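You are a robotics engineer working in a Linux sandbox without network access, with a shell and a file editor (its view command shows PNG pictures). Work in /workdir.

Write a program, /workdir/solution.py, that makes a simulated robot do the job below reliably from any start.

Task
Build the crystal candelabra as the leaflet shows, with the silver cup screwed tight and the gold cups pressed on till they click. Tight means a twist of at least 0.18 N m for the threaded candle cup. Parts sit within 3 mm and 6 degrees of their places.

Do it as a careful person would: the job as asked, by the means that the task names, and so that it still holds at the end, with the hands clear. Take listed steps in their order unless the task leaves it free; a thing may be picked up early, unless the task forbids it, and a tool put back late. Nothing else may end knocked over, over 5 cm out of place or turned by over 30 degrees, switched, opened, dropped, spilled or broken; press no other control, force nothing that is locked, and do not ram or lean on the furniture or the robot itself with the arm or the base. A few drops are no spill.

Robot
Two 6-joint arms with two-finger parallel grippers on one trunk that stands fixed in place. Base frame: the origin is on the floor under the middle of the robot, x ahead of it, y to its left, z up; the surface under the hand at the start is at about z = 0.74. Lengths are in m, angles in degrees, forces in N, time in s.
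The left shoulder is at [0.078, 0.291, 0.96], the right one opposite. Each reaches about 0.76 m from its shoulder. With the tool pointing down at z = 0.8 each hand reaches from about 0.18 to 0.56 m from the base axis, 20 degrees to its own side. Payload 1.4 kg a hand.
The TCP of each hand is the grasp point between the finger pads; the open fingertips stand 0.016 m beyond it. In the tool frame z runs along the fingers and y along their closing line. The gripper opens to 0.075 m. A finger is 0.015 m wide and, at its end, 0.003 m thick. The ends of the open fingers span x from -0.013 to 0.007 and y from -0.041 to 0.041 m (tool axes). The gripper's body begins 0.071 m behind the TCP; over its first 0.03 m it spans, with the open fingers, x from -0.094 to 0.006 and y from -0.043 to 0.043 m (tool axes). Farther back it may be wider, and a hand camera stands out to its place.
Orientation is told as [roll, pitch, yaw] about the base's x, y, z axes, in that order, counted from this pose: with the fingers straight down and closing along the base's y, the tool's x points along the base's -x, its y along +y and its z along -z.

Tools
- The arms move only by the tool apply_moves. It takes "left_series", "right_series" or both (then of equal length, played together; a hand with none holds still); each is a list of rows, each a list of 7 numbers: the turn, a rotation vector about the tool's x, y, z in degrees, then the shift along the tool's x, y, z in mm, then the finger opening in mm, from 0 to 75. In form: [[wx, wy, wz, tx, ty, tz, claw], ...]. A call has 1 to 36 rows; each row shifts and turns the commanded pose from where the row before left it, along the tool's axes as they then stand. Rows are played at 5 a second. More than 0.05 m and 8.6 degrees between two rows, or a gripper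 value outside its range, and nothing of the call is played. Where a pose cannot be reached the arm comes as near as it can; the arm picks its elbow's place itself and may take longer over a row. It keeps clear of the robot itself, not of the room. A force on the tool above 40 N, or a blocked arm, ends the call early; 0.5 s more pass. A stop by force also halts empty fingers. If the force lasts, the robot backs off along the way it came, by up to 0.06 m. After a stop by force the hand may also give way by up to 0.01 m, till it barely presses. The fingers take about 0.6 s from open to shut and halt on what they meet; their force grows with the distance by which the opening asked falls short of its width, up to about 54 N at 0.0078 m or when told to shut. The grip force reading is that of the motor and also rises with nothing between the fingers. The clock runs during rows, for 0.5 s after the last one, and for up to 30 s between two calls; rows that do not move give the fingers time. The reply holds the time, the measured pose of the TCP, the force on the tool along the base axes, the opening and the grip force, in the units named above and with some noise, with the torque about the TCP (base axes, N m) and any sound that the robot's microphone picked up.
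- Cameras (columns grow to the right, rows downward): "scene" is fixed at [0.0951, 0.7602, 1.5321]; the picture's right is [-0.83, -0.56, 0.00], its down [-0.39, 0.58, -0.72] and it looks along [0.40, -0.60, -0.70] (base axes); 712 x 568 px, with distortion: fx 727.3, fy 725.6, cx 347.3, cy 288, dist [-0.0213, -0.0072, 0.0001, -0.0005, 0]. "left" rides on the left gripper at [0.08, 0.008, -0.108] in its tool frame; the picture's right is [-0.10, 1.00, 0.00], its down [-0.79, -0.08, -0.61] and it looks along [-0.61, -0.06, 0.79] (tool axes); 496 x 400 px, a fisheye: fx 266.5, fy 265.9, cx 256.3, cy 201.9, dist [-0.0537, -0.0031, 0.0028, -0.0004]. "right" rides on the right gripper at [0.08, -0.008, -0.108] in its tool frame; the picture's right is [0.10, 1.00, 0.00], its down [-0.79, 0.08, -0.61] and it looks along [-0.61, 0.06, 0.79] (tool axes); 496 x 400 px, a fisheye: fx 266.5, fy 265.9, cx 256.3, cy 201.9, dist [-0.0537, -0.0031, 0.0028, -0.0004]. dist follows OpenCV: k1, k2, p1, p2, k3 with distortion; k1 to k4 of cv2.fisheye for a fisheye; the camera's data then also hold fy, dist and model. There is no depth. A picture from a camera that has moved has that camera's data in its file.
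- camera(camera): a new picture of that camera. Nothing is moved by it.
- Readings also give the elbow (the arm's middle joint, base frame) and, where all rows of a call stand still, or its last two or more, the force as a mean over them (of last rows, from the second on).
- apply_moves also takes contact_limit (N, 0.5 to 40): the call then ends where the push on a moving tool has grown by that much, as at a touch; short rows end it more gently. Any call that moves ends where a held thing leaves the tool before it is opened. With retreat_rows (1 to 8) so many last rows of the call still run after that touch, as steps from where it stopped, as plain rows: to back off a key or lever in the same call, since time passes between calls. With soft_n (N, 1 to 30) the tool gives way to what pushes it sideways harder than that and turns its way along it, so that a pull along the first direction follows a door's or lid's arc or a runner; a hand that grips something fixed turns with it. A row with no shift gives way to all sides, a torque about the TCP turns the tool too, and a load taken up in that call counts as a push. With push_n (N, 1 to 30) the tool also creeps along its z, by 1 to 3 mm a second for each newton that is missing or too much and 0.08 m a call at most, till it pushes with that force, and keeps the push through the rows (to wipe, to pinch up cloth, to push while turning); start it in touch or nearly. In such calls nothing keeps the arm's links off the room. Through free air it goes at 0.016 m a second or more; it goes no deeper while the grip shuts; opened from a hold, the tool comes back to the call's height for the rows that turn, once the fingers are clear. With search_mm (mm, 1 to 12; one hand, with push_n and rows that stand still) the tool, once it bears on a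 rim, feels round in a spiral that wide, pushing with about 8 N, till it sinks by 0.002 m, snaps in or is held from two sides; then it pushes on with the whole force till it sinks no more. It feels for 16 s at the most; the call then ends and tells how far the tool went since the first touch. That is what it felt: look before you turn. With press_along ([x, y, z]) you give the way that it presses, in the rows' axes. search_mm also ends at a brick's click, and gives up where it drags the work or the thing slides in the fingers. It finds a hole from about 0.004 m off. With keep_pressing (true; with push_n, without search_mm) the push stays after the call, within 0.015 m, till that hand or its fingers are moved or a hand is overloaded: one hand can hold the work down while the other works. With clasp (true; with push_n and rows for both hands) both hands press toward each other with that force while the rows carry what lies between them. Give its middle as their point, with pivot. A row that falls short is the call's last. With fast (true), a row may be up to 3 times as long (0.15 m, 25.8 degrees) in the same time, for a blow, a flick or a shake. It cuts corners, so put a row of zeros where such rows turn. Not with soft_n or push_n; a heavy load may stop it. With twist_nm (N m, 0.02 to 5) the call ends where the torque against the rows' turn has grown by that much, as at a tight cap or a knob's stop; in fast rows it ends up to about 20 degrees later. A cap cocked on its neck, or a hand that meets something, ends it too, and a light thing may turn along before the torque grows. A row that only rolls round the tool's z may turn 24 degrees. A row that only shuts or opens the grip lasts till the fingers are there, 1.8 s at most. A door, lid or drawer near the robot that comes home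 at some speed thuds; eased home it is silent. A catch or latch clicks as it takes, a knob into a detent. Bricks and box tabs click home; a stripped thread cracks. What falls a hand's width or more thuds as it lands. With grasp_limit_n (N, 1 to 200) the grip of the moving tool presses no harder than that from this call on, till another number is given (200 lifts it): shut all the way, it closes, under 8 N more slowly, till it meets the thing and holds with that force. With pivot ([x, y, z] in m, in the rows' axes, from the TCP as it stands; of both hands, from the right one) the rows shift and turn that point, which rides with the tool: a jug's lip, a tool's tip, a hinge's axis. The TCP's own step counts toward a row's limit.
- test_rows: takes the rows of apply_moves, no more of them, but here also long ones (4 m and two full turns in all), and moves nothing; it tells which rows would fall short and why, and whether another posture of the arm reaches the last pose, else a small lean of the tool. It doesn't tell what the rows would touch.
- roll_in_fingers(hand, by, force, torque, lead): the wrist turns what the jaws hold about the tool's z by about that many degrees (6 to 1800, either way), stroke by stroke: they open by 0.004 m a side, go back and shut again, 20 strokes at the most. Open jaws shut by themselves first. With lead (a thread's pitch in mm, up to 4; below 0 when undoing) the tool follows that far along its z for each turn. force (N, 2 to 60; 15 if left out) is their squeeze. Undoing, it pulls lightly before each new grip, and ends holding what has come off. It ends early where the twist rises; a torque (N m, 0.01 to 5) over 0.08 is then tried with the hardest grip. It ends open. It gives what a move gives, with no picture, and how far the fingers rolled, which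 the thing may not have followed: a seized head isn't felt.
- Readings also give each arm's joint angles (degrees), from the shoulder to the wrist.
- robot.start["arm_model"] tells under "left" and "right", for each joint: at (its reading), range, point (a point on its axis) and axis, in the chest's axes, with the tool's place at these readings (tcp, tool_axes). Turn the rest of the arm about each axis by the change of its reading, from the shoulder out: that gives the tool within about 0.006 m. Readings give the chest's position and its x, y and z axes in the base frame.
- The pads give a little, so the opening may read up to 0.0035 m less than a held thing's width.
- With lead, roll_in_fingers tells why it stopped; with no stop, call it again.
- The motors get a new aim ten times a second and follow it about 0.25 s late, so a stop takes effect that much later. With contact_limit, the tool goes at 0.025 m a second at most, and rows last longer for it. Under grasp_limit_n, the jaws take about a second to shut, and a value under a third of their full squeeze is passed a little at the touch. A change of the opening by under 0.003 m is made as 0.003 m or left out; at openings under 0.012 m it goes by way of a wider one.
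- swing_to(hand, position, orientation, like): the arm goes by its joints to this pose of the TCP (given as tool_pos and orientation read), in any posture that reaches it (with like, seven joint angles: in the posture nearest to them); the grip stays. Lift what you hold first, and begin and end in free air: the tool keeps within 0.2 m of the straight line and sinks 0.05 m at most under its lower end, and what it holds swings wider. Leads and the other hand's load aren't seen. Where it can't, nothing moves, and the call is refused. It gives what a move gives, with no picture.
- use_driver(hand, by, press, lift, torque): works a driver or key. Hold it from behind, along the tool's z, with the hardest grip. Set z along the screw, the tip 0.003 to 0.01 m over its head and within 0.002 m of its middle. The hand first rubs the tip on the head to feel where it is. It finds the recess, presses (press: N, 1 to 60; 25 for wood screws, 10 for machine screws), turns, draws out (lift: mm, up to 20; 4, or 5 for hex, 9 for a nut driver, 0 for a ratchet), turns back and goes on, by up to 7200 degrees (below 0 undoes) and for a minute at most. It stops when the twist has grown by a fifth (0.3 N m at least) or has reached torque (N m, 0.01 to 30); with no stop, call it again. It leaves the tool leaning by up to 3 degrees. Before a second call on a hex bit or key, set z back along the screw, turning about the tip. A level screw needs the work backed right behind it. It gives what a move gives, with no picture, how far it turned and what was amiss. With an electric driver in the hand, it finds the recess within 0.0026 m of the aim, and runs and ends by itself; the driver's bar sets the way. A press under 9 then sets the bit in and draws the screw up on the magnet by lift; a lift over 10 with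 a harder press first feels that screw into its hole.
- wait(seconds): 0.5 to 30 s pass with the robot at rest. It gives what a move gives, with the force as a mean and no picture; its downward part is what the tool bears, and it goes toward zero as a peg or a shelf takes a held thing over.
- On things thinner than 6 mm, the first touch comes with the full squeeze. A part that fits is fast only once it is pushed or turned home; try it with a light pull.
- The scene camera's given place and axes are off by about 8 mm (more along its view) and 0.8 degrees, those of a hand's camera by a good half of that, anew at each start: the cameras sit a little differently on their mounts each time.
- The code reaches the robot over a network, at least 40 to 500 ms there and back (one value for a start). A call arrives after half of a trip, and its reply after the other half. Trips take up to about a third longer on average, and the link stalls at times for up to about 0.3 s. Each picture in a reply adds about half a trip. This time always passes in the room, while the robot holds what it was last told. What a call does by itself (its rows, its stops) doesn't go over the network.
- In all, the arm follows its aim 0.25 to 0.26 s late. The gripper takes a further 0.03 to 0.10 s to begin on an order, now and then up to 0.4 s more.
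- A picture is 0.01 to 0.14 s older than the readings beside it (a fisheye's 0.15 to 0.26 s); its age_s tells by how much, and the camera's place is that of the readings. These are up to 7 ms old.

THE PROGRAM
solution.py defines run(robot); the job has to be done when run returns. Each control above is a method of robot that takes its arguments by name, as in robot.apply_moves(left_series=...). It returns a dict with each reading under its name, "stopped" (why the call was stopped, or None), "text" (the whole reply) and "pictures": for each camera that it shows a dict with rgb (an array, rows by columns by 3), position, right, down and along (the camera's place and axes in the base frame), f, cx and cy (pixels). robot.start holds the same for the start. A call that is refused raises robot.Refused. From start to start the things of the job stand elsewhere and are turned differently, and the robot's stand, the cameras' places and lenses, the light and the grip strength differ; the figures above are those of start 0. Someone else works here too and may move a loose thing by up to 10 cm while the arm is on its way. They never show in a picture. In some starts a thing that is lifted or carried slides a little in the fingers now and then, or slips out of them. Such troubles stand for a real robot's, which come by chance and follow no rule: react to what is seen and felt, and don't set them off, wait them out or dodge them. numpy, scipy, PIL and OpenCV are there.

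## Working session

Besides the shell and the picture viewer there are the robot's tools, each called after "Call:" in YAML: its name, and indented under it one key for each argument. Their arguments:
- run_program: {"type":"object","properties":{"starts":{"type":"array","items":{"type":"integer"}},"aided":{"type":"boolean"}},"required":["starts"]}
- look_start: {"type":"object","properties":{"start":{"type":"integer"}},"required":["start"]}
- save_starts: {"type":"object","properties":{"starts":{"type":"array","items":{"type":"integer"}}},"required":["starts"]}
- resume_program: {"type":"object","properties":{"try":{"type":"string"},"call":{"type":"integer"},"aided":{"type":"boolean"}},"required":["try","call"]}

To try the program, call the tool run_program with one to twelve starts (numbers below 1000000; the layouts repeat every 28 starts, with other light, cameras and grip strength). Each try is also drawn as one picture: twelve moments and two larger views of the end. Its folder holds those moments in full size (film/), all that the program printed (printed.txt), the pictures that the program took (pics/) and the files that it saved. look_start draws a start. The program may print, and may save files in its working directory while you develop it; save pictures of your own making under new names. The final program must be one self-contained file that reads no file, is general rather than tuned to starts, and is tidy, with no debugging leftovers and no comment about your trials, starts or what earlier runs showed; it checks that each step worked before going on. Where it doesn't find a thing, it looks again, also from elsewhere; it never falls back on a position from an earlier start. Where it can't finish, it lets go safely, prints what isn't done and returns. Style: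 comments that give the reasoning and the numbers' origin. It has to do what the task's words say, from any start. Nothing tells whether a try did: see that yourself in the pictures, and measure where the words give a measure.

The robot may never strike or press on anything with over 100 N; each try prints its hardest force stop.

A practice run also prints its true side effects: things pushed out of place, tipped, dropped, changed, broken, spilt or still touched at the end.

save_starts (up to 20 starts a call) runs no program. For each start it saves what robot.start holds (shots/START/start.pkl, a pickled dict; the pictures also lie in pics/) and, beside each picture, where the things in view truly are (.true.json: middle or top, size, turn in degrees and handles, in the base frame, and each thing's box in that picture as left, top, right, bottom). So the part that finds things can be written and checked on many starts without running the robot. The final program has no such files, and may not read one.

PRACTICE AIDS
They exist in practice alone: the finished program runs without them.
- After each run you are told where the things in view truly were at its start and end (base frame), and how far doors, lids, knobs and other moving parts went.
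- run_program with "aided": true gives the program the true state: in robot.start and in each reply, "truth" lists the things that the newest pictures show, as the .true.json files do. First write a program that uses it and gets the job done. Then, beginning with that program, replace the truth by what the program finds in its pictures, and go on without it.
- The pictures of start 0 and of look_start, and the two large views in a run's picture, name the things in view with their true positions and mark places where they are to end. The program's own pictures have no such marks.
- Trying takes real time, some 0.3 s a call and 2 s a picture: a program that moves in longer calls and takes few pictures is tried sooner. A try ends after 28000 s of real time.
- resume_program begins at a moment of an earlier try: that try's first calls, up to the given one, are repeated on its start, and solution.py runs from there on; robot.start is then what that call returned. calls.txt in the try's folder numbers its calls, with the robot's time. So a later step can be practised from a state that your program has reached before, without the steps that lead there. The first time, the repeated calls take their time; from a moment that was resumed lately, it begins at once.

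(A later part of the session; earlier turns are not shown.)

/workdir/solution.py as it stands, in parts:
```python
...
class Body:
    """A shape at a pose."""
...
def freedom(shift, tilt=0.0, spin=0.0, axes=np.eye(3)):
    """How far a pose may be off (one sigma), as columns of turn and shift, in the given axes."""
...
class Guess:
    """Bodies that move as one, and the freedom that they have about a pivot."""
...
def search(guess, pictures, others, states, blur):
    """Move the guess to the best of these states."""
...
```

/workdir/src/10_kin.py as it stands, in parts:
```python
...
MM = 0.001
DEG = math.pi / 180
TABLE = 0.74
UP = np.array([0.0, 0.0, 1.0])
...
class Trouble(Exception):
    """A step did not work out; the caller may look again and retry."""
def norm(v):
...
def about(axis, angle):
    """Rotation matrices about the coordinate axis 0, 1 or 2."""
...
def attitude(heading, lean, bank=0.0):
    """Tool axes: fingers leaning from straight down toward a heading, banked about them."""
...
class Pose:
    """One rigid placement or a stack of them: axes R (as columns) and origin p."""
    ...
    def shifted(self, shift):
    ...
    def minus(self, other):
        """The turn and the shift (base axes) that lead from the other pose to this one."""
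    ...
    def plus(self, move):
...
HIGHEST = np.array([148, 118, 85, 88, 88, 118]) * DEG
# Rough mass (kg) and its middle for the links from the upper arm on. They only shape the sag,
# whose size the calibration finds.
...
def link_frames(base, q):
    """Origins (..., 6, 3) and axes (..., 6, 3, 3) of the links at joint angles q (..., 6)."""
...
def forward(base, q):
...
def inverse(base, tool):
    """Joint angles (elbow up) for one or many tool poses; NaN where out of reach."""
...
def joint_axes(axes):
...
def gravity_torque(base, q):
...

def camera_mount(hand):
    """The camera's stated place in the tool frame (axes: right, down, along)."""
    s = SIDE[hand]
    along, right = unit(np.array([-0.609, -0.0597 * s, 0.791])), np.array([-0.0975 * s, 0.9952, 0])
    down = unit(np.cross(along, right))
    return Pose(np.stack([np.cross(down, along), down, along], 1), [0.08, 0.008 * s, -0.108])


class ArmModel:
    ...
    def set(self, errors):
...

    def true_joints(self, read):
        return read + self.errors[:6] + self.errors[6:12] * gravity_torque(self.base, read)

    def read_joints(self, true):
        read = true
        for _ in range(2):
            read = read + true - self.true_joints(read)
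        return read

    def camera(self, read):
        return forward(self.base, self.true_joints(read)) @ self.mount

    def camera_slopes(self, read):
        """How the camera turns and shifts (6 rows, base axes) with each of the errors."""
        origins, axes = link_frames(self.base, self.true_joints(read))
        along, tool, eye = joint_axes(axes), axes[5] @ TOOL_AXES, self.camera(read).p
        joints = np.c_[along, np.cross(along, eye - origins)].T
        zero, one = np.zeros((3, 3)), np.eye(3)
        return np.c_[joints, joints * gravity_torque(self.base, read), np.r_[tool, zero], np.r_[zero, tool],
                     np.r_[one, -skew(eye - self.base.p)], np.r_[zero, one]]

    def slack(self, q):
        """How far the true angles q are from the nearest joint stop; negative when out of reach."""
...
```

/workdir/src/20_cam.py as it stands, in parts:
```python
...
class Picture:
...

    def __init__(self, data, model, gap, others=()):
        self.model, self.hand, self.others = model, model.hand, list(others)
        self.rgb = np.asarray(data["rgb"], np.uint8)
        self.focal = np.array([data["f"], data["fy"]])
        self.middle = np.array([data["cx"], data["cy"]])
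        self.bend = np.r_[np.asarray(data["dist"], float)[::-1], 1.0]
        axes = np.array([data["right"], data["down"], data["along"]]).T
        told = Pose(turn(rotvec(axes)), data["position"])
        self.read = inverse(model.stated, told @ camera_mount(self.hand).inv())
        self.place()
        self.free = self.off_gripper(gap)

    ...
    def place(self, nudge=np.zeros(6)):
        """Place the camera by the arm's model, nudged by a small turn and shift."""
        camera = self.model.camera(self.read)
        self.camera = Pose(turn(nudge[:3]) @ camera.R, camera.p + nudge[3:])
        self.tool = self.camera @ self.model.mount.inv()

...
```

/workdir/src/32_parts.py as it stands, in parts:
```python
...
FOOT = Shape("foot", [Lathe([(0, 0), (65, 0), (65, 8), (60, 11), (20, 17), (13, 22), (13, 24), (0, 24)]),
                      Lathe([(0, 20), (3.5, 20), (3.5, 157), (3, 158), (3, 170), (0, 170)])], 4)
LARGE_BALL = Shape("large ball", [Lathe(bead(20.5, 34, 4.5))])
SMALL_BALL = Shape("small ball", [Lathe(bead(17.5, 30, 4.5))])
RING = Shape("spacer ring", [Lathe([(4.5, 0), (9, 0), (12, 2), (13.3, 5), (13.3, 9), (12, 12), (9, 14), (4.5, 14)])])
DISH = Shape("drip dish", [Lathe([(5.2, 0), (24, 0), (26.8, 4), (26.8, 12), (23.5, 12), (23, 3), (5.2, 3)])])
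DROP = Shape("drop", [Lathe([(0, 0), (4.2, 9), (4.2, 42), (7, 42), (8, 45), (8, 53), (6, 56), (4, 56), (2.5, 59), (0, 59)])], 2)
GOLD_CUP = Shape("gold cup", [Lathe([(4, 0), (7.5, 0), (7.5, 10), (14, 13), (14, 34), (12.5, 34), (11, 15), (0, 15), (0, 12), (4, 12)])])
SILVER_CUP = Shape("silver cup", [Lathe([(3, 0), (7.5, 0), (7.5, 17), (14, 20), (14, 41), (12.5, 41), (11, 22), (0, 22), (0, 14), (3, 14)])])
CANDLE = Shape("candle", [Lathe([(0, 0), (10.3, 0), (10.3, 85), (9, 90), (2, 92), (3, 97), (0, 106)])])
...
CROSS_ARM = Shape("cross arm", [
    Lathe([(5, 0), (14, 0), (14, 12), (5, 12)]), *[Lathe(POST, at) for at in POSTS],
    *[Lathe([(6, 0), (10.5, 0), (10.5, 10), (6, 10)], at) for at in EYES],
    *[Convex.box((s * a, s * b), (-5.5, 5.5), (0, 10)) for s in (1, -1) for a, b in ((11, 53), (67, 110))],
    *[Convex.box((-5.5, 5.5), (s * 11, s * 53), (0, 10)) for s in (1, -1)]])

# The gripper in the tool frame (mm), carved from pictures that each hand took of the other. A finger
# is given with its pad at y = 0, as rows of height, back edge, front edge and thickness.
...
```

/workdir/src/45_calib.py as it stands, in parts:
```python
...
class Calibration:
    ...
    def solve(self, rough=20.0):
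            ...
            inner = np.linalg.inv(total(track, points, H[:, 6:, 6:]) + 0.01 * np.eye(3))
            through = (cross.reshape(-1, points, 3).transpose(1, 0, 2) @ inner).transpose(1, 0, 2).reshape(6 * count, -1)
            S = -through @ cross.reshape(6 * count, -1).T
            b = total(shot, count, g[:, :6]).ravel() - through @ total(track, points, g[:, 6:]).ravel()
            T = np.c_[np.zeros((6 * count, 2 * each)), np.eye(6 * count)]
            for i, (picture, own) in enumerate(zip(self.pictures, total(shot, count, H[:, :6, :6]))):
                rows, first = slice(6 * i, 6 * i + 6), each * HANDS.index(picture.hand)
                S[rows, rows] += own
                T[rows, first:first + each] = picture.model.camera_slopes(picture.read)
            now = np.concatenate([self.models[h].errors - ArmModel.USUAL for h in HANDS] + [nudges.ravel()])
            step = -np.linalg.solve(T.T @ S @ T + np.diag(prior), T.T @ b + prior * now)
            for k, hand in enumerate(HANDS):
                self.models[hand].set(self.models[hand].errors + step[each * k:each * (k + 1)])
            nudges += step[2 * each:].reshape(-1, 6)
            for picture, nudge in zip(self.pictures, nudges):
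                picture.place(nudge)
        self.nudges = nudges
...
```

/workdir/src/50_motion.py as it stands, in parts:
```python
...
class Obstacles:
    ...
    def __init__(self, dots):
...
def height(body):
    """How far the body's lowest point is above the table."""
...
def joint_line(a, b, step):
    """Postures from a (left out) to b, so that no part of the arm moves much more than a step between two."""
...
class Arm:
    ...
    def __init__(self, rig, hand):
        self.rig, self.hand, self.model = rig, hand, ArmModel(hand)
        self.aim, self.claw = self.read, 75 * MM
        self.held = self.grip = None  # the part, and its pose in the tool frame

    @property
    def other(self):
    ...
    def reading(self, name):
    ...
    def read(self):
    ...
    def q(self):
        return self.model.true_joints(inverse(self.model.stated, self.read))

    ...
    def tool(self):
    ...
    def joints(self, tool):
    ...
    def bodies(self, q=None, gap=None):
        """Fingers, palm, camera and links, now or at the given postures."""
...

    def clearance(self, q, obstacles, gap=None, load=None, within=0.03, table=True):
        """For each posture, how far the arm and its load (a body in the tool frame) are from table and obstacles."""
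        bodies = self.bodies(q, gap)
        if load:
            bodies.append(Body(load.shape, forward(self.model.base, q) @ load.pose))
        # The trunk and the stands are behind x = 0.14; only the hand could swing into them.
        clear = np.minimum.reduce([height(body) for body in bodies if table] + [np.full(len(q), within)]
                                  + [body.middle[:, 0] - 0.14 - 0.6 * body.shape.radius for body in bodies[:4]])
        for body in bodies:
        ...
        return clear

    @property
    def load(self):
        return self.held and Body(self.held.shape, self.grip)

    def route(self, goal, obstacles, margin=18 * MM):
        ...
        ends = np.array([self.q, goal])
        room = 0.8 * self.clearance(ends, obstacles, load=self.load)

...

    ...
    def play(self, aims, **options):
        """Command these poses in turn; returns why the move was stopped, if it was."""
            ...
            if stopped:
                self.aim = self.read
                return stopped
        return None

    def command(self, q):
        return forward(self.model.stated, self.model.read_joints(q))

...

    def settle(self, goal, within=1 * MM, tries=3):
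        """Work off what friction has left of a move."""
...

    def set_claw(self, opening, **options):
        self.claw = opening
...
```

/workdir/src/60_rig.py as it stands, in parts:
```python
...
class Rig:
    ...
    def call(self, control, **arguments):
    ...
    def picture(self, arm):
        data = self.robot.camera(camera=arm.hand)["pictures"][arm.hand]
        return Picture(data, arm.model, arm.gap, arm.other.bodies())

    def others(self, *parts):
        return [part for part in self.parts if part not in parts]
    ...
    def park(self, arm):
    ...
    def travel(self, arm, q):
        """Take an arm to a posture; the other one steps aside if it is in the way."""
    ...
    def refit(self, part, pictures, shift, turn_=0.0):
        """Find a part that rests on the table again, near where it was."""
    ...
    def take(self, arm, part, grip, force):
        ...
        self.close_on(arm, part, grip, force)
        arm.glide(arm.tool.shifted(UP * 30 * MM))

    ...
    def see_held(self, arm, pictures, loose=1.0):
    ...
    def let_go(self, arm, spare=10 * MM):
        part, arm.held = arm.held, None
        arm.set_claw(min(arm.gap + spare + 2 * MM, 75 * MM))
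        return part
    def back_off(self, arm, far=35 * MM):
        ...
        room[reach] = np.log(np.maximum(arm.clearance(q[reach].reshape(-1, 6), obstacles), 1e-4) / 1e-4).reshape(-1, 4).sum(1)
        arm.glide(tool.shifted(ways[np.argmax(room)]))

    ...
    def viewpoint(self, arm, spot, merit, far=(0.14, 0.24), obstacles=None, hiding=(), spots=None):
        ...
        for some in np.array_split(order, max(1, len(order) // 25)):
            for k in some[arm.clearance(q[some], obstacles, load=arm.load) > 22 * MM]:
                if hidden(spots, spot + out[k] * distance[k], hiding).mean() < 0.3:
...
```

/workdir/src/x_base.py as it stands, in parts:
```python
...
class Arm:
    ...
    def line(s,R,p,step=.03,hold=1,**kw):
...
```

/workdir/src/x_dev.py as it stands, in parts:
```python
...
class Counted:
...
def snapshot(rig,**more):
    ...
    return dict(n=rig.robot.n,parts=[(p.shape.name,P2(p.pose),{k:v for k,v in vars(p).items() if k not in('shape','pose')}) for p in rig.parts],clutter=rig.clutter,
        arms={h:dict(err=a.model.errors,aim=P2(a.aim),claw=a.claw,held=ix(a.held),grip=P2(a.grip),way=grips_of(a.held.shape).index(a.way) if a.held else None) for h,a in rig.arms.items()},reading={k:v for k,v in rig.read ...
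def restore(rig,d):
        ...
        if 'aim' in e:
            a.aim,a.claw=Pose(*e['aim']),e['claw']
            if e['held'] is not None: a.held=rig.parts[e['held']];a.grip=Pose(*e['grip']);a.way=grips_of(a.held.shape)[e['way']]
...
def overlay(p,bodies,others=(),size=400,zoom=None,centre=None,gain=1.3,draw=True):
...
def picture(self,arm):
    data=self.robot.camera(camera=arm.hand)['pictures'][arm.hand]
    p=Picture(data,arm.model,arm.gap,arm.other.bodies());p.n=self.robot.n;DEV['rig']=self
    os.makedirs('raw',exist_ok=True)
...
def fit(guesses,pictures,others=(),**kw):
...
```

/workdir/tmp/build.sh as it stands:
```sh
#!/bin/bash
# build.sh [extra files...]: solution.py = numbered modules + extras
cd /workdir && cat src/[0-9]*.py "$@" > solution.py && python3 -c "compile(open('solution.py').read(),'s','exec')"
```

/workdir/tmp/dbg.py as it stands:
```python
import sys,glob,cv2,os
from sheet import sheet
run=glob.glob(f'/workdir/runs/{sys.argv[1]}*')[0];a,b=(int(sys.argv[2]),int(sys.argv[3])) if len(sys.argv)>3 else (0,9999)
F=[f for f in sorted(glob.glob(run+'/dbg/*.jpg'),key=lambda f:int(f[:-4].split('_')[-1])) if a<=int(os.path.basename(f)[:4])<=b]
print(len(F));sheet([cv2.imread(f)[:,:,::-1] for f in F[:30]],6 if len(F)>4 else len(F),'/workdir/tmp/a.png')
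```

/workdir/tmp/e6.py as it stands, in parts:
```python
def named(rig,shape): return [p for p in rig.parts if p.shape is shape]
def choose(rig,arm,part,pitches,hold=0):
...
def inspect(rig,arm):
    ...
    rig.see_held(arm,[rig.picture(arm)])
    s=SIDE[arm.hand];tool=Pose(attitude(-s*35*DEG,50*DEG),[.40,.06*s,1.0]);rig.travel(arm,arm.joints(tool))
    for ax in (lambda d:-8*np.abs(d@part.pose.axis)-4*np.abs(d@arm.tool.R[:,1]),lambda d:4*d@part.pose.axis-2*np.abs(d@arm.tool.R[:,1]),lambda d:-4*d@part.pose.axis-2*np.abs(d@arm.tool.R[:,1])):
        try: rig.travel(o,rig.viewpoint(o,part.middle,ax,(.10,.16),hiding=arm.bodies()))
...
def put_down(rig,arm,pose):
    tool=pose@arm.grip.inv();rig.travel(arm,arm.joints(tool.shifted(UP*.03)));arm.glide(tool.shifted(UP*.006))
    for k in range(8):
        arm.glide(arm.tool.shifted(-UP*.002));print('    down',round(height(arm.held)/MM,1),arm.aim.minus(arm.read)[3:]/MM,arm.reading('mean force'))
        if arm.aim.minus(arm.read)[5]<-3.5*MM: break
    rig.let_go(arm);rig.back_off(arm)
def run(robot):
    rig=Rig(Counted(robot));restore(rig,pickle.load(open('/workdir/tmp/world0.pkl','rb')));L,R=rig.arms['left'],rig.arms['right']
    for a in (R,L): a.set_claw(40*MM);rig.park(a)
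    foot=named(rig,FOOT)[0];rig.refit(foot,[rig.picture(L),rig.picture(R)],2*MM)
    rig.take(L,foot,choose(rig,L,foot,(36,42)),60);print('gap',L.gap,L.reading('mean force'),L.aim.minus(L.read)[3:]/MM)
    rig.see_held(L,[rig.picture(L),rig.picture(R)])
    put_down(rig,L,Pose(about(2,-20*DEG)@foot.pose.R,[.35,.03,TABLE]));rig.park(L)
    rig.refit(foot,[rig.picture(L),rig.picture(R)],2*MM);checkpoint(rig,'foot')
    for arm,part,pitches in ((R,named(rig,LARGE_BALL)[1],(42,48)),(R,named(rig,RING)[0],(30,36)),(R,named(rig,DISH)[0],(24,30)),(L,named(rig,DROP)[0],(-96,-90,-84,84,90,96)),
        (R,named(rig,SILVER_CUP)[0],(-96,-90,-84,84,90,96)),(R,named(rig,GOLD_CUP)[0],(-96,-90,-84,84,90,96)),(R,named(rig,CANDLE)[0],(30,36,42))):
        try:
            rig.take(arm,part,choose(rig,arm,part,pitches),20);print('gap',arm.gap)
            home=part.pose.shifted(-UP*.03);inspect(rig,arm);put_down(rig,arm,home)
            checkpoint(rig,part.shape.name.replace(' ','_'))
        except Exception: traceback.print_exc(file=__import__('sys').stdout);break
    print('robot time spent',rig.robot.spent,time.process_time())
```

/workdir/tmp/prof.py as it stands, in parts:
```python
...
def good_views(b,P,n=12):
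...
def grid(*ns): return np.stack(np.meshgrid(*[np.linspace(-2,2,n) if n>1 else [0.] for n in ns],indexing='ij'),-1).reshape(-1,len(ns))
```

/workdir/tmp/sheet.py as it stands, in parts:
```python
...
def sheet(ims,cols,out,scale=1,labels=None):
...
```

Call:
run_program:
  starts: [0]

```text
start 0: the program crashed; ended at 21 s after 13 calls; force stops 0; side effects: candelabra foot is still touched; picture: runs/008_start0/film.png
truly, at the start (base frame, m): candelabra foot middle [0.593, 0.098, 0.825], turned 177.0 degrees; large crystal ball middle [0.558, 0.48, 0.757], turned 179.0 degrees; spacer ring middle [0.503, -0.009, 0.747], turned 154.0 degrees; large crystal ball middle [0.494, -0.072, 0.757], turned -54.0 degrees; cross arm middle [0.375, 0.275, 0.761], turned -90.0 degrees; small crystal ball middle [0.494, 0.473, 0.755], turned 12.0 degrees; drip dish middle [0.405, -0.082, 0.746], turned 130.0 degrees; drip dish middle [0.264, -0.048, 0.746], turned -59.0 degrees; drip dish middle [0.314, -0.134, 0.746], turned -173.0 degrees; taper candle middle [0.579, -0.202, 0.798], turned -92.0 degrees; taper candle middle [0.577, -0.263, 0.798], turned -92.0 degrees; taper candle middle [0.574, -0.325, 0.798], turned -92.0 degrees; crystal drop middle [0.505, 0.294, 0.746], turned -125.0 degrees; crystal drop middle [0.456, 0.045, 0.746], turned 74.0 degrees; crystal drop middle [0.727, 0.462, 0.746], turned -122.0 degrees; crystal drop middle [0.627, 0.453, 0.746], turned 91.0 degrees
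truly, at the end (base frame, m): candelabra foot middle [0.568, 0.107, 0.831], turned 173.0 degrees; large crystal ball middle [0.558, 0.48, 0.757], turned 179.0 degrees; spacer ring middle [0.503, -0.009, 0.747], turned 154.0 degrees; large crystal ball middle [0.494, -0.072, 0.757], turned -54.0 degrees; cross arm middle [0.375, 0.275, 0.761], turned -90.0 degrees; small crystal ball middle [0.494, 0.473, 0.755], turned 12.0 degrees; drip dish middle [0.405, -0.082, 0.746], turned 130.0 degrees; drip dish middle [0.264, -0.048, 0.746], turned -59.0 degrees; drip dish middle [0.314, -0.134, 0.746], turned -173.0 degrees; taper candle middle [0.579, -0.202, 0.798], turned -92.0 degrees; taper candle middle [0.577, -0.263, 0.798], turned -92.0 degrees; taper candle middle [0.574, -0.325, 0.798], turned -92.0 degrees; crystal drop middle [0.505, 0.294, 0.746], turned -125.0 degrees; crystal drop middle [0.456, 0.045, 0.746], turned 74.0 degrees; crystal drop middle [0.727, 0.462, 0.746], turned -122.0 degrees; crystal drop middle [0.627, 0.453, 0.746], turned 91.0 degrees
   fit@[5, 6] foot s=0.50 n=645 d=[-2.41  0.63 -0.1 ] r=[0. 0. 0.]
grip foot left 0.03543949028448597 (36.0, array([-0.,  0.,  0.]))
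   fit@[8] foot s=0.59 n=656 d=[ 0.51 -0.79  1.09] r=[0. 0. 0.]
Traceback (most recent call last):
  File "solution.py", line 1375, in run
    rig.take(L,foot,choose(rig,L,foot,(36,42)),60);print('gap',L.gap,L.reading('mean force'),L.aim.minus(L.read)[3:]/MM)
                                                                     ~~~~~~~~~^^^^^^^^^^^^^^
  File "solution.py", line 883, in reading
    return np.asarray(self.rig.reading[f"{self.hand}_{name}"], float)
                      ~~~~~~~~~~~~~~~~^^^^^^^^^^^^^^^^^^^^^^^
KeyError: 'left_mean force'
```

```bash
cd /workdir && python3 - <<'EOF'
import pickle
L=pickle.load(open('runs/007_start0/log.pkl','rb'));print(L[0]['read'].keys())
L=pickle.load(open('runs/005_start0/log.pkl','rb'));print(L[0]['read'].keys())
EOF
cat runs/008_start0/calls.txt; wc -l src/*.py; python3 - <<'EOF'
import cv2
im=cv2.imread('/workdir/runs/008_start0/film.png');print(im.shape)
EOF
```

```text
dict_keys(['stopped', 't', 'left_tool_pos', 'left_orientation', 'left_contact_force', 'left_ft_torque', 'left_finger_gap', 'left_grasp_force', 'left_joint angles', 'left_elbow', 'right_tool_pos', 'right_orientation', 'right_contact_force', 'right_ft_torque', 'right_finger_gap', 'right_grasp_force', 'right_joint angles', 'right_elbow', "left joints allow a turn about the tool's z of", 'chest position', 'chest axes'])
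dict_keys(['stopped', 't', 'left_tool_pos', 'left_orientation', 'left_contact_force', 'left_mean force', 'left_ft_torque', 'left_finger_gap', 'left_grasp_force', 'left_joint angles', 'left_elbow', 'right_tool_pos', 'right_orientation', 'right_contact_force', 'right_mean force', 'right_ft_torque', 'right_finger_gap', 'right_grasp_force', 'right_joint angles', 'right_elbow', "left joints allow a turn about the tool's z of", 'chest position', 'chest axes', 'truth'])
1 1.1 s apply_moves
2 3.8 s apply_moves
3 5.1 s apply_moves
4 7.6 s apply_moves
5 7.8 s camera
6 8.3 s camera
7 12.8 s apply_moves
8 13.1 s camera
9 14.9 s apply_moves
10 16.3 s apply_moves
11 17.5 s apply_moves
12 18.7 s apply_moves
13 20.5 s apply_moves
   11 src/00_head.py
  244 src/10_kin.py
   67 src/20_cam.py
  176 src/30_shapes.py
   55 src/32_parts.py
  155 src/40_fit.py
  115 src/45_calib.py
  199 src/50_motion.py
   60 src/55_grips.py
  199 src/60_rig.py
   78 src/x_base.py
   65 src/x_dev.py
 1424 total
(1000, 1280, 3)
```

View /workdir/runs/008_start0/film.png

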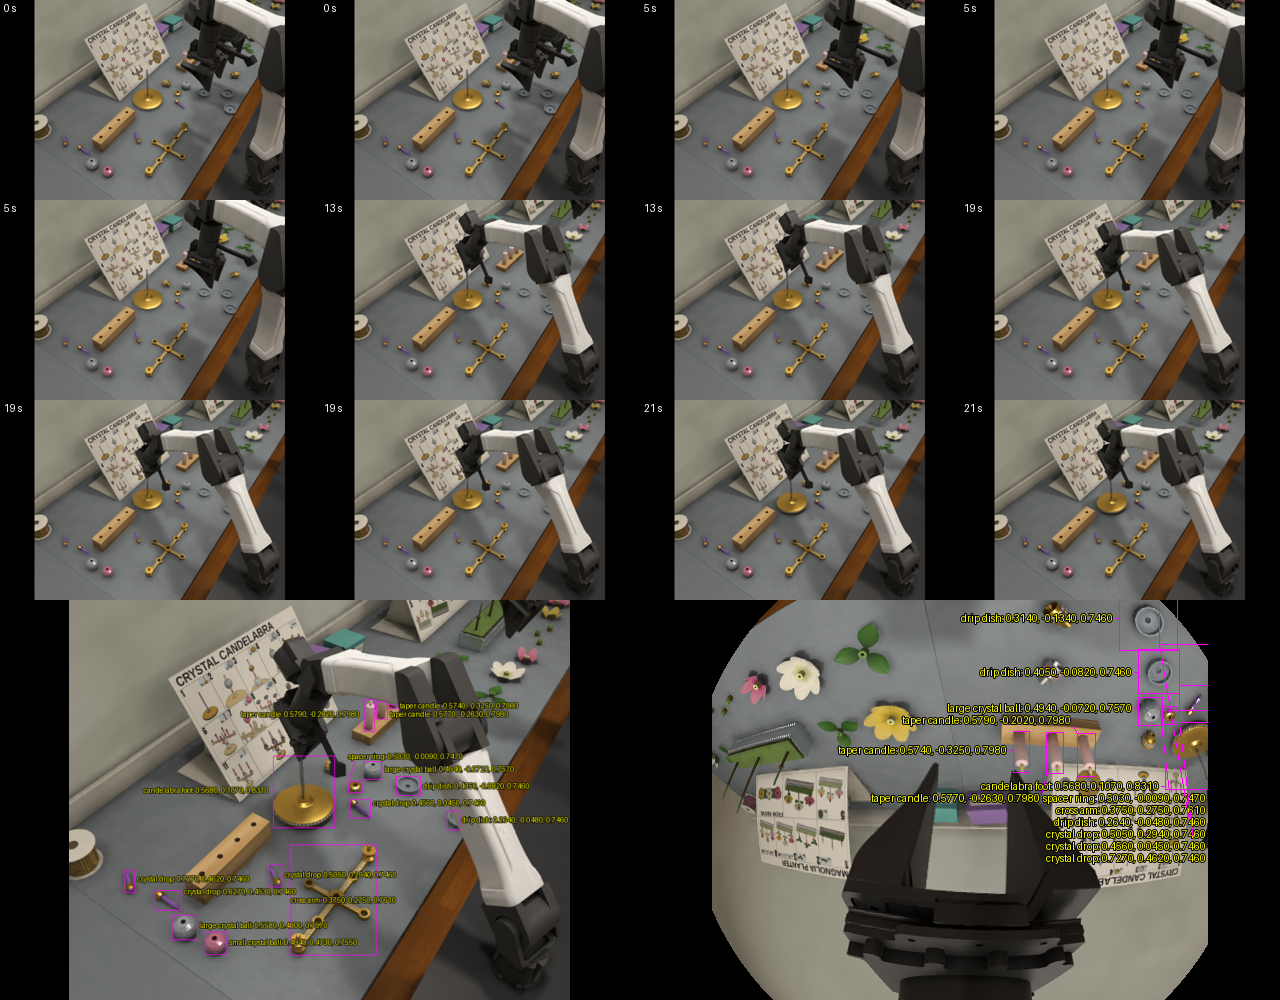

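```bash
cd /workdir && python3 - <<'EOF'
s=open('tmp/e6.py').read()
a=s.index('def run(robot):')
open('tmp/e7.py','w').write(s[:a]+'''def run(robot):
    rig=Rig(Counted(robot));restore(rig,pickle.load(open('/workdir/tmp/world0.pkl','rb')));L,R=rig.arms['left'],rig.arms['right']
    for a in (R,L): a.set_claw(40*MM);rig.park(a)
    foot=named(rig,FOOT)[0];rig.refit(foot,[rig.picture(L),rig.picture(R)],2*MM)
    rig.take(L,foot,choose(rig,L,foot,(36,42)),60);print('gap',L.gap);log=[]
    def note():
        rig.call('wait',seconds=1.0);a=L
        q=inverse(a.model.stated,a.read);dq=inverse(a.model.stated,a.aim)-q;o,ax=link_frames(a.model.stated,q);al=joint_axes(ax)
        F=a.reading('mean force');T=a.reading('ft_torque');tau=np.cross(al,a.read.p-o)@F+al@T
        log.append((dq,tau,F));print(F,T,'dq',dq/DEG,'tau',tau,'h',round(height(foot)/MM))
    note();L.play([L.aim.shifted(UP*.02),L.aim.shifted(UP*.04)]);note()
    rig.see_held(L,[rig.picture(L)])
    def go(pose):
        q=joint_line(inverse(L.model.stated,L.aim),inverse(L.model.stated,pose),.02);P=forward(L.model.stated,q);L.play([P[k] for k in range(len(q))]);note()
    go(L.aim.shifted([0,0,.05]))
    for h,l,b in((-20,45,0),(-20,45,20),(-20,45,-20),(-50,45,0),(10,45,0),(-20,25,0)):
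        go(Pose(attitude(h*DEG,l*DEG,b*DEG),[.45,.12,1.02]))
    rig.see_held(L,[rig.picture(L)])
    dq,tau,F=[np.array(c) for c in zip(*log)];print('K',-(dq*tau).sum(0)/(dq*dq).sum(0))
''')
EOF
tmp/build.sh src/x_dev.py tmp/e7.py
```

```text
(no output)
```

Call:
run_program:
  starts: [0]

```text
start 0: the program crashed; ended at 26 s after 17 calls; force stops 0; side effects: candelabra foot is still touched; picture: runs/009_start0/film.png
truly, at the start (base frame, m): candelabra foot middle [0.593, 0.098, 0.825], turned 177.0 degrees; large crystal ball middle [0.558, 0.48, 0.757], turned 179.0 degrees; spacer ring middle [0.503, -0.009, 0.747], turned 154.0 degrees; large crystal ball middle [0.494, -0.072, 0.757], turned -54.0 degrees; cross arm middle [0.375, 0.275, 0.761], turned -90.0 degrees; small crystal ball middle [0.494, 0.473, 0.755], turned 12.0 degrees; drip dish middle [0.405, -0.082, 0.746], turned 130.0 degrees; drip dish middle [0.264, -0.048, 0.746], turned -59.0 degrees; drip dish middle [0.314, -0.134, 0.746], turned -173.0 degrees; taper candle middle [0.579, -0.202, 0.798], turned -92.0 degrees; taper candle middle [0.577, -0.263, 0.798], turned -92.0 degrees; taper candle middle [0.574, -0.325, 0.798], turned -92.0 degrees; crystal drop middle [0.505, 0.294, 0.746], turned -125.0 degrees; crystal drop middle [0.456, 0.045, 0.746], turned 74.0 degrees; crystal drop middle [0.727, 0.462, 0.746], turned -122.0 degrees; crystal drop middle [0.627, 0.453, 0.746], turned 91.0 degrees
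truly, at the end (base frame, m): candelabra foot middle [0.572, 0.106, 0.871], turned 174.0 degrees; large crystal ball middle [0.558, 0.48, 0.757], turned 179.0 degrees; spacer ring middle [0.503, -0.009, 0.747], turned 154.0 degrees; large crystal ball middle [0.494, -0.072, 0.757], turned -54.0 degrees; cross arm middle [0.375, 0.275, 0.761], turned -90.0 degrees; small crystal ball middle [0.494, 0.473, 0.755], turned 12.0 degrees; drip dish middle [0.405, -0.082, 0.746], turned 130.0 degrees; drip dish middle [0.264, -0.048, 0.746], turned -59.0 degrees; drip dish middle [0.314, -0.134, 0.746], turned -173.0 degrees; taper candle middle [0.579, -0.202, 0.798], turned -92.0 degrees; taper candle middle [0.577, -0.263, 0.798], turned -92.0 degrees; taper candle middle [0.574, -0.325, 0.798], turned -92.0 degrees; crystal drop middle [0.505, 0.294, 0.746], turned -125.0 degrees; crystal drop middle [0.456, 0.045, 0.746], turned 74.0 degrees; crystal drop middle [0.727, 0.462, 0.746], turned -122.0 degrees; crystal drop middle [0.627, 0.453, 0.746], turned 91.0 degrees
   fit@[5, 6] foot s=0.52 n=646 d=[-2.58  0.76 -0.07] r=[0. 0. 0.]
grip foot left 0.03544159031705602 (36.0, array([-0.,  0.,  0.]))
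   fit@[8] foot s=0.58 n=659 d=[ 0.9  -0.53  0.78] r=[0. 0. 0.]
gap 0.0071
[ -4.36   1.71 -13.78] [-0.07 -0.01  0.  ] dq [ 0.01 -0.55 -1.05 -4.3   0.2  -0.13] tau [ 0.04  7.54  5.62  2.09 -0.01 -0.02] h 6
[ -4.84   1.96 -14.79] [-0.07 -0.07  0.  ] dq [ 0.07 -0.74 -0.53 -4.23  0.13 -0.16] tau [ 0.07  7.88  5.79  2.26  0.02 -0.01] h 47
   fit@[17] foot s=0.59 n=635 d=[-0.66  0.94  0.23] r=[-1.08 -2.74 -0.02]
Traceback (most recent call last):
  File "solution.py", line 1385, in run
    go(L.aim.shifted([0,0,.05]))
    ~~^^^^^^^^^^^^^^^^^^^^^^^^^^
  File "solution.py", line 1384, in go
    q=joint_line(inverse(L.model.stated,L.aim),inverse(L.model.stated,pose),.02);P=forward(L.model.stated,q);L.play([P[k] for k in range(len(q))]);note()
  File "solution.py", line 863, in joint_line
    count = max(1, math.ceil(norm((b - a) * JOINT_LEVERS) / step))
                   ~~~~~~~~~^^^^^^^^^^^^^^^^^^^^^^^^^^^^^^^^^^^^^
ValueError: cannot convert float NaN to integer
```

```bash
cd /workdir && sed -i 's/^    go(L.aim.shifted(\[0,0,.05\]))$/    go(L.aim.shifted([-.05,0,.02]))/; s/(-20,25,0)):/(-20,35,0)):/; s/\[.45,.12,1.02\]/[.45,.12,1.0]/' tmp/e7.py && tmp/build.sh src/x_dev.py tmp/e7.py
```

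```text
(no output)
```

Call:
run_program:
  starts: [0]

```text
start 0: the program ran to its end; ended at 57 s after 31 calls; force stops 0; side effects: candelabra foot is still touched; picture: runs/010_start0/film.png
truly, at the start (base frame, m): candelabra foot middle [0.593, 0.098, 0.825], turned 177.0 degrees; large crystal ball middle [0.558, 0.48, 0.757], turned 179.0 degrees; spacer ring middle [0.503, -0.009, 0.747], turned 154.0 degrees; large crystal ball middle [0.494, -0.072, 0.757], turned -54.0 degrees; cross arm middle [0.375, 0.275, 0.761], turned -90.0 degrees; small crystal ball middle [0.494, 0.473, 0.755], turned 12.0 degrees; drip dish middle [0.405, -0.082, 0.746], turned 130.0 degrees; drip dish middle [0.264, -0.048, 0.746], turned -59.0 degrees; drip dish middle [0.314, -0.134, 0.746], turned -173.0 degrees; taper candle middle [0.579, -0.202, 0.798], turned -92.0 degrees; taper candle middle [0.577, -0.263, 0.798], turned -92.0 degrees; taper candle middle [0.574, -0.325, 0.798], turned -92.0 degrees; crystal drop middle [0.505, 0.294, 0.746], turned -125.0 degrees; crystal drop middle [0.456, 0.045, 0.746], turned 74.0 degrees; crystal drop middle [0.727, 0.462, 0.746], turned -122.0 degrees; crystal drop middle [0.627, 0.453, 0.746], turned 91.0 degrees
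truly, at the end (base frame, m): candelabra foot middle [0.429, 0.125, 0.926], turned 176.0 degrees; large crystal ball middle [0.558, 0.48, 0.757], turned 179.0 degrees; spacer ring middle [0.503, -0.009, 0.747], turned 154.0 degrees; large crystal ball middle [0.494, -0.072, 0.757], turned -54.0 degrees; cross arm middle [0.375, 0.275, 0.761], turned -90.0 degrees; small crystal ball middle [0.494, 0.473, 0.755], turned 12.0 degrees; drip dish middle [0.405, -0.082, 0.746], turned 130.0 degrees; drip dish middle [0.264, -0.048, 0.746], turned -59.0 degrees; drip dish middle [0.314, -0.134, 0.746], turned -173.0 degrees; taper candle middle [0.579, -0.202, 0.798], turned -92.0 degrees; taper candle middle [0.577, -0.263, 0.798], turned -92.0 degrees; taper candle middle [0.574, -0.325, 0.798], turned -92.0 degrees; crystal drop middle [0.505, 0.294, 0.746], turned -125.0 degrees; crystal drop middle [0.456, 0.045, 0.746], turned 74.0 degrees; crystal drop middle [0.727, 0.462, 0.746], turned -122.0 degrees; crystal drop middle [0.627, 0.453, 0.746], turned 91.0 degrees
   fit@[5, 6] foot s=0.52 n=646 d=[-2.87  0.26  0.13] r=[0. 0. 0.]
grip foot left 0.035424830985248304 (36.0, array([-0.,  0.,  0.]))
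   fit@[8] foot s=0.58 n=662 d=[1.35 0.3  0.65] r=[0. 0. 0.]
gap 0.0071
[  0.83  -0.58 -12.57] [-0.03 -0.05 -0.05] dq [-0.04 -1.09 -0.4  -4.33  0.18 -0.07] tau [-0.19  6.5   3.82  0.67 -0.04  0.04] h 5
[ -4.36   1.42 -14.57] [ 0.   -0.05 -0.02] dq [-0.08 -0.85 -0.6  -4.28  0.2  -0.11] tau [-0.13  7.78  5.63  2.13  0.01  0.02] h 47
   fit@[16] foot s=0.58 n=638 d=[-0.85  0.89 -0.04] r=[-1.12 -2.87  0.  ]
[  5.27  -1.88 -12.33] [ 0.01  0.02 -0.01] dq [-0.04 -1.46 -0.29 -4.76  0.31 -0.4 ] tau [ 0.13  5.87  2.77 -0.38  0.06  0.02] h 66
[  3.41  -1.74 -12.36] [ 0.05  0.19 -0.01] dq [-0.06 -1.22 -0.48 -7.5   0.63 -0.08] tau [-0.07  4.94  3.62  0.64 -0.14 -0.03] h 92
[  0.55  -0.13 -13.59] [-0.22  0.34 -0.01] dq [-0.06 -0.94 -0.58 -7.42  2.07  1.74] tau [ 0.04  5.36  4.89  1.5  -0.5  -0.28] h 88
[  2.96  -1.47 -12.94] [ 0.3   0.15 -0.05] dq [ 0.09 -0.98 -0.56 -7.59 -0.69 -1.35] tau [-0.09  5.21  4.06  0.93  0.2   0.22] h 88
[ -2.95   0.55 -14.62] [0.19 0.16 0.02] dq [-0.04 -0.74 -0.58 -6.42 -2.45 -0.12] tau [-0.26  5.75  5.99  2.25  0.45 -0.08] h 96
[ -2.56   2.24 -14.99] [-0.1  0.2  0. ] dq [-0.01 -0.92 -0.53 -5.29  3.47  0.01] tau [ 0.37  5.83  5.95  2.12 -0.64  0.05] h 96
[ -2.87   1.11 -14.27] [-0.05 -0.01  0.03] dq [-0.02 -0.56 -0.8  -4.44  0.29  0.28] tau [-0.05  5.45  5.4   1.8  -0.11 -0.05] h 106
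   fit@[31] foot s=0.60 n=639 d=[-0.57  0.16  0.28] r=[-0.06 -0.02  0.01]
K [-28.78 322.28 492.13  12.05  11.29   9.02]
```

```bash
cd /workdir
python3 - <<'EOF'
s=open('src/10_kin.py').read()
s=s.replace('''def camera_mount(hand):''','''def load_torque(base, q, load):
    """The joint torques from a load: a force on the hand (base axes) and where it acts (tool frame)."""
    origins, axes = link_frames(base, q)
    lever = (forward(base, q) @ load[3:])[..., None, :] - origins
    return (joint_axes(axes) * np.cross(lever, load[:3])).sum(-1)


def camera_mount(hand):''')
s=s.replace('''    def true_joints(self, read):
        return read + self.errors[:6] + self.errors[6:12] * gravity_torque(self.base, read)
''','''    def torque(self, q, load):
        return gravity_torque(self.base, q) + load_torque(self.base, q, load)

    def true_joints(self, read, torque):
        return read + self.errors[:6] + self.errors[6:12] * torque
''').replace('''    def read_joints(self, true):
        read = true
        for _ in range(2):
            read = read + true - self.true_joints(read)
        return read
''','''    def read_joints(self, true, load):
        read = true - self.errors[:6]
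        return read - self.errors[6:12] * self.torque(read, load)
''').replace('''    def camera(self, read):
        return forward(self.base, self.true_joints(read)) @ self.mount

    def camera_slopes(self, read):''','''    def camera(self, read, torque):
        return forward(self.base, self.true_joints(read, torque)) @ self.mount

    def camera_slopes(self, read, torque):''').replace("link_frames(self.base, self.true_joints(read))","link_frames(self.base, self.true_joints(read, torque))").replace("self.camera(read).p","self.camera(read, torque).p").replace("joints * gravity_torque(self.base, read)","joints * torque")
s=s.replace("# Rough mass (kg)","# How stiffly the joints follow their command (N m per rad), from their lag under a known weight.\nSTIFFNESS = np.array([400, 400, 450, 14, 12, 10])\nNO_LOAD = np.zeros(6)\n# Rough mass (kg)")
open('src/10_kin.py','w').write(s)
s=open('src/20_cam.py').read()
s=s.replace("def __init__(self, data, model, gap, others=()):","def __init__(self, data, model, gap, others=(), load=NO_LOAD):").replace("        self.place()\n        self.free","        self.torque = model.torque(self.read, load)\n        self.place()\n        self.free").replace("self.model.camera(self.read)","self.model.camera(self.read, self.torque)")
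open('src/20_cam.py','w').write(s)
s=open('src/45_calib.py').read().replace("camera_slopes(picture.read)","camera_slopes(picture.read, picture.torque)");open('src/45_calib.py','w').write(s)
s=open('src/50_motion.py').read()
s=s.replace('''        self.held = self.grip = None  # the part, and its pose in the tool frame
''','''        self.held = self.grip = self.way = None  # the part, its pose in the tool frame, and the kind of grip
        self.load = NO_LOAD  # what the command makes up for
''').replace('''        return self.model.true_joints(inverse(self.model.stated, self.read))''','''        read = inverse(self.model.stated, self.read)
        return self.model.true_joints(read, self.model.torque(read, self.load))''')
s=s.replace("load=self.load","cargo=self.cargo").replace("gap=None, load=None,","gap=None, cargo=None,").replace("""        if load:
            bodies.append(Body(load.shape, forward(self.model.base, q) @ load.pose))""","""        if cargo:
            bodies.append(Body(cargo.shape, forward(self.model.base, q) @ cargo.pose))""").replace("    def load(self):","    def cargo(self):").replace("and its load (a body","and its cargo (a body")
a=s.index("    def command(self, q):");b=s.index("    def settle(")
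s=s[:a]+'''    def command(self, q, load):
        """What to ask of the soft joints so that they come to rest at q under this load."""
        lead = load_torque(self.model.base, q, load) / STIFFNESS
        return forward(self.model.stated, self.model.read_joints(q, load) - lead)

    @property
    def lag(self):
        """How far the tool trails its command for other reasons than its load: friction, or a touch."""
        return self.aim.minus(self.command(self.q, self.load))

    def follow(self, nodes):
        """Travel through these postures, at some two thirds of what a row may do."""
        # The commanded pose is only known by adding up rows; on average it has no lag.
        self.aim = self.aim.plus(-0.3 * self.lag)
        legs = [joint_line(a, b, 2 * MM) for a, b in zip(nodes, nodes[1:])]
        corners = np.cumsum([len(leg) for leg in legs]) - 1
        dense, aims, last = self.command(np.concatenate(legs), self.load), [], self.aim
        for k in range(corners[-1] + 1):
            move = dense[k].minus(last)
            if k in corners or norm(move[:3]) > 7 * DEG or norm(move[3:]) > 35 * MM:
                aims.append(last := dense[k])
        if stopped := self.play(aims + [last]):
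            raise Trouble(f"the {self.hand} arm was {stopped}")

    def glide(self, goal, step=10 * MM, load=None, **options):
        """Move the tool straight to a pose, keeping its present lag; a new load is taken up first."""
        start, lag, load = self.tool, self.lag, self.load if load is None else load
        move, aims = goal.minus(start), []
        ramp = int(norm(load[:3] - self.load[:3]) / 3)
        for k in range(ramp):
            force = self.load[:3] + (load[:3] - self.load[:3]) * (k + 1) / (ramp + 1)
            aims.append(self.command(self.q, np.r_[force, load[3:]]).plus(lag))
        count = max(1, math.ceil(norm(move[3:]) / step), math.ceil(norm(move[:3]) / (5 * DEG)))
        q = self.joints(start.plus(move * (np.arange(1, count + 1) / count)[:, None]))
        if self.model.slack(q).min() < -1 * DEG:
            raise Trouble(f"out of reach of the {self.hand} arm")
        line, self.load = self.command(q, load).plus(lag), load
        return self.play(aims + [line[k] for k in [*range(count), count - 1]], **options)

'''+s[b:]
s=s.replace("                self.aim = self.read\n","                self.aim = self.command(self.q, self.load)\n")
s=s.replace("    def set_claw(",'''    def weight(self, share=1.0):
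        """The load of the part in the fingers."""
        weight, middle = WEIGHTS[self.held.shape]
        return np.r_[-UP * weight * share, self.grip @ (UP * middle * MM)]

    def set_claw(''')
open('src/50_motion.py','w').write(s)
s=open('src/32_parts.py').read()
s=s.replace("# The gripper in the tool frame","""# Weight (N) and the height of its middle (mm), from the arm's lag with the part in hand.
WEIGHTS = {FOOT: (13.5, 9), LARGE_BALL: (0.8, 17), SMALL_BALL: (0.5, 15), RING: (0.4, 7), DISH: (0.3, 4), DROP: (0.2, 42),
           GOLD_CUP: (0.5, 16), SILVER_CUP: (0.5, 20), CANDLE: (0.25, 42), CROSS_ARM: (4.0, 8)}

# The gripper in the tool frame""")
open('src/32_parts.py','w').write(s)
s=open('src/60_rig.py').read()
s=s.replace("arm.other.bodies())\n\n    def others","arm.other.bodies(), arm.load)\n\n    def others").replace("load=arm.load) > 22","cargo=arm.cargo) > 22")
s=s.replace("arm.glide(arm.tool.shifted(UP * 30 * MM))","arm.glide(arm.tool.shifted(UP * 30 * MM), load=arm.weight())")
s=s.replace("""        part, arm.held = arm.held, None
""","""        if norm(arm.load[:3]) > 1:
            arm.glide(arm.tool, load=arm.weight(0))
        part, arm.held = arm.held, None
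""").replace("arm.glide(tool.shifted(ways[np.argmax(room)]))","arm.glide(tool.shifted(ways[np.argmax(room)]), load=NO_LOAD)")
open('src/60_rig.py','w').write(s)
s=open('src/x_dev.py').read()
s=s.replace("claw=a.claw,","claw=a.claw,load=a.load,").replace("a.aim,a.claw=Pose(*e['aim']),e['claw']","a.aim,a.claw,a.load=Pose(*e['aim']),e['claw'],e['load']").replace("arm.other.bodies());p.n","arm.other.bodies(),arm.load);p.n")
s+='''
def jlag(a): return (inverse(a.model.stated,a.aim)-inverse(a.model.stated,a.command(a.q,a.load)))/DEG
def tell(a,tag): print(f'   {tag}: lag',a.lag[3:]/MM,'jlag',jlag(a),'tau',load_torque(a.model.base,a.q,a.load)[1:5],'F',a.reading('contact_force'),'gap',round(a.gap/MM,1))
'''
open('src/x_dev.py','w').write(s)
s=open('tmp/e6.py').read()
s=s.replace(";print('gap',L.gap,L.reading('mean force'),L.aim.minus(L.read)[3:]/MM)",";tell(L,'lifted')").replace("print('    down',round(height(arm.held)/MM,1),arm.aim.minus(arm.read)[3:]/MM,arm.reading('mean force'))","tell(arm,f'down {height(arm.held)/MM:.1f}')").replace("if arm.aim.minus(arm.read)[5]<-3.5*MM: break","if arm.lag[5]-lag0<-2.5*MM: break").replace("    for k in range(8):","    lag0=arm.lag[5];tell(arm,'above')\n    for k in range(8):").replace(";print('gap',arm.gap)",";tell(arm,'lifted')")
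s=s.replace("rig.travel(arm,arm.joints(tool))\n","rig.travel(arm,arm.joints(tool));tell(arm,'shown')\n")
s=s.replace("(R,named(rig,SILVER_CUP)[0],(-96,-90,-84,84,90,96)),(R,named(rig,GOLD_CUP)[0],","(R,named(rig,GOLD_CUP)[1],").replace("(R,named(rig,GOLD_CUP)[1],(-96,-90,-84,84,90,96))","(R,named(rig,GOLD_CUP)[1],(36,42,48,54,60))")
open('tmp/e6.py','w').write(s)
EOF
cat > tmp/t.py <<'EOF'
from prof import *
P,L=load('005_start0',0);W=pickle.load(open('tmp/world0.pkl','rb'));P=[p for p in P if p]
for p in P: p.model.set(W['arms'][p.hand]['err']);p.place()
ims=[]
for i,xy in ((16,(.441,-.282)),(17,(.335,-.25))):
    sh=SILVER_CUP if i==16 else GOLD_CUP
    b=Body(sh,Pose(about(1,math.pi/2),[xy[0]-sh.middle[2],xy[1],TABLE+.0145]));V=good_views(b,P)
    g=Guess([b],freedom([10*MM,10*MM,0],0,1.6));search(g,V,[],grid(37,15,15),2);print(b.middle,b.pose.axis)
    g=Guess([b],freedom([2*MM,2*MM,0],0,.1));search(g,V,[],grid(7,7,7),1)
    g=Guess([b],freedom(3*MM,0,3*DEG));fit([g],V);print(b.middle/MM,b.pose.axis,g.score)
    ims+=[overlay(v,[b]) for v in V[:4]];W['parts'][i]=(sh.name,(b.pose.R,b.pose.p),{})
pickle.dump(W,open('tmp/world0.pkl','wb'))
sheet(ims,4,'tmp/a.png')
EOF
python3 tmp/t.py; tmp/build.sh src/x_dev.py tmp/e6.py
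```

```text
[ 0.42 -0.27  0.75] [ 0.86 -0.51  0.  ]
[ 424.33 -270.81  752.3 ] [ 0.84 -0.54  0.  ] 0.16814801112912553
[ 0.33 -0.27  0.75] [ 0.98 -0.18  0.  ]
[ 331.71 -271.57  752.22] [ 1.   -0.03  0.  ] 0.09602283492599058
```

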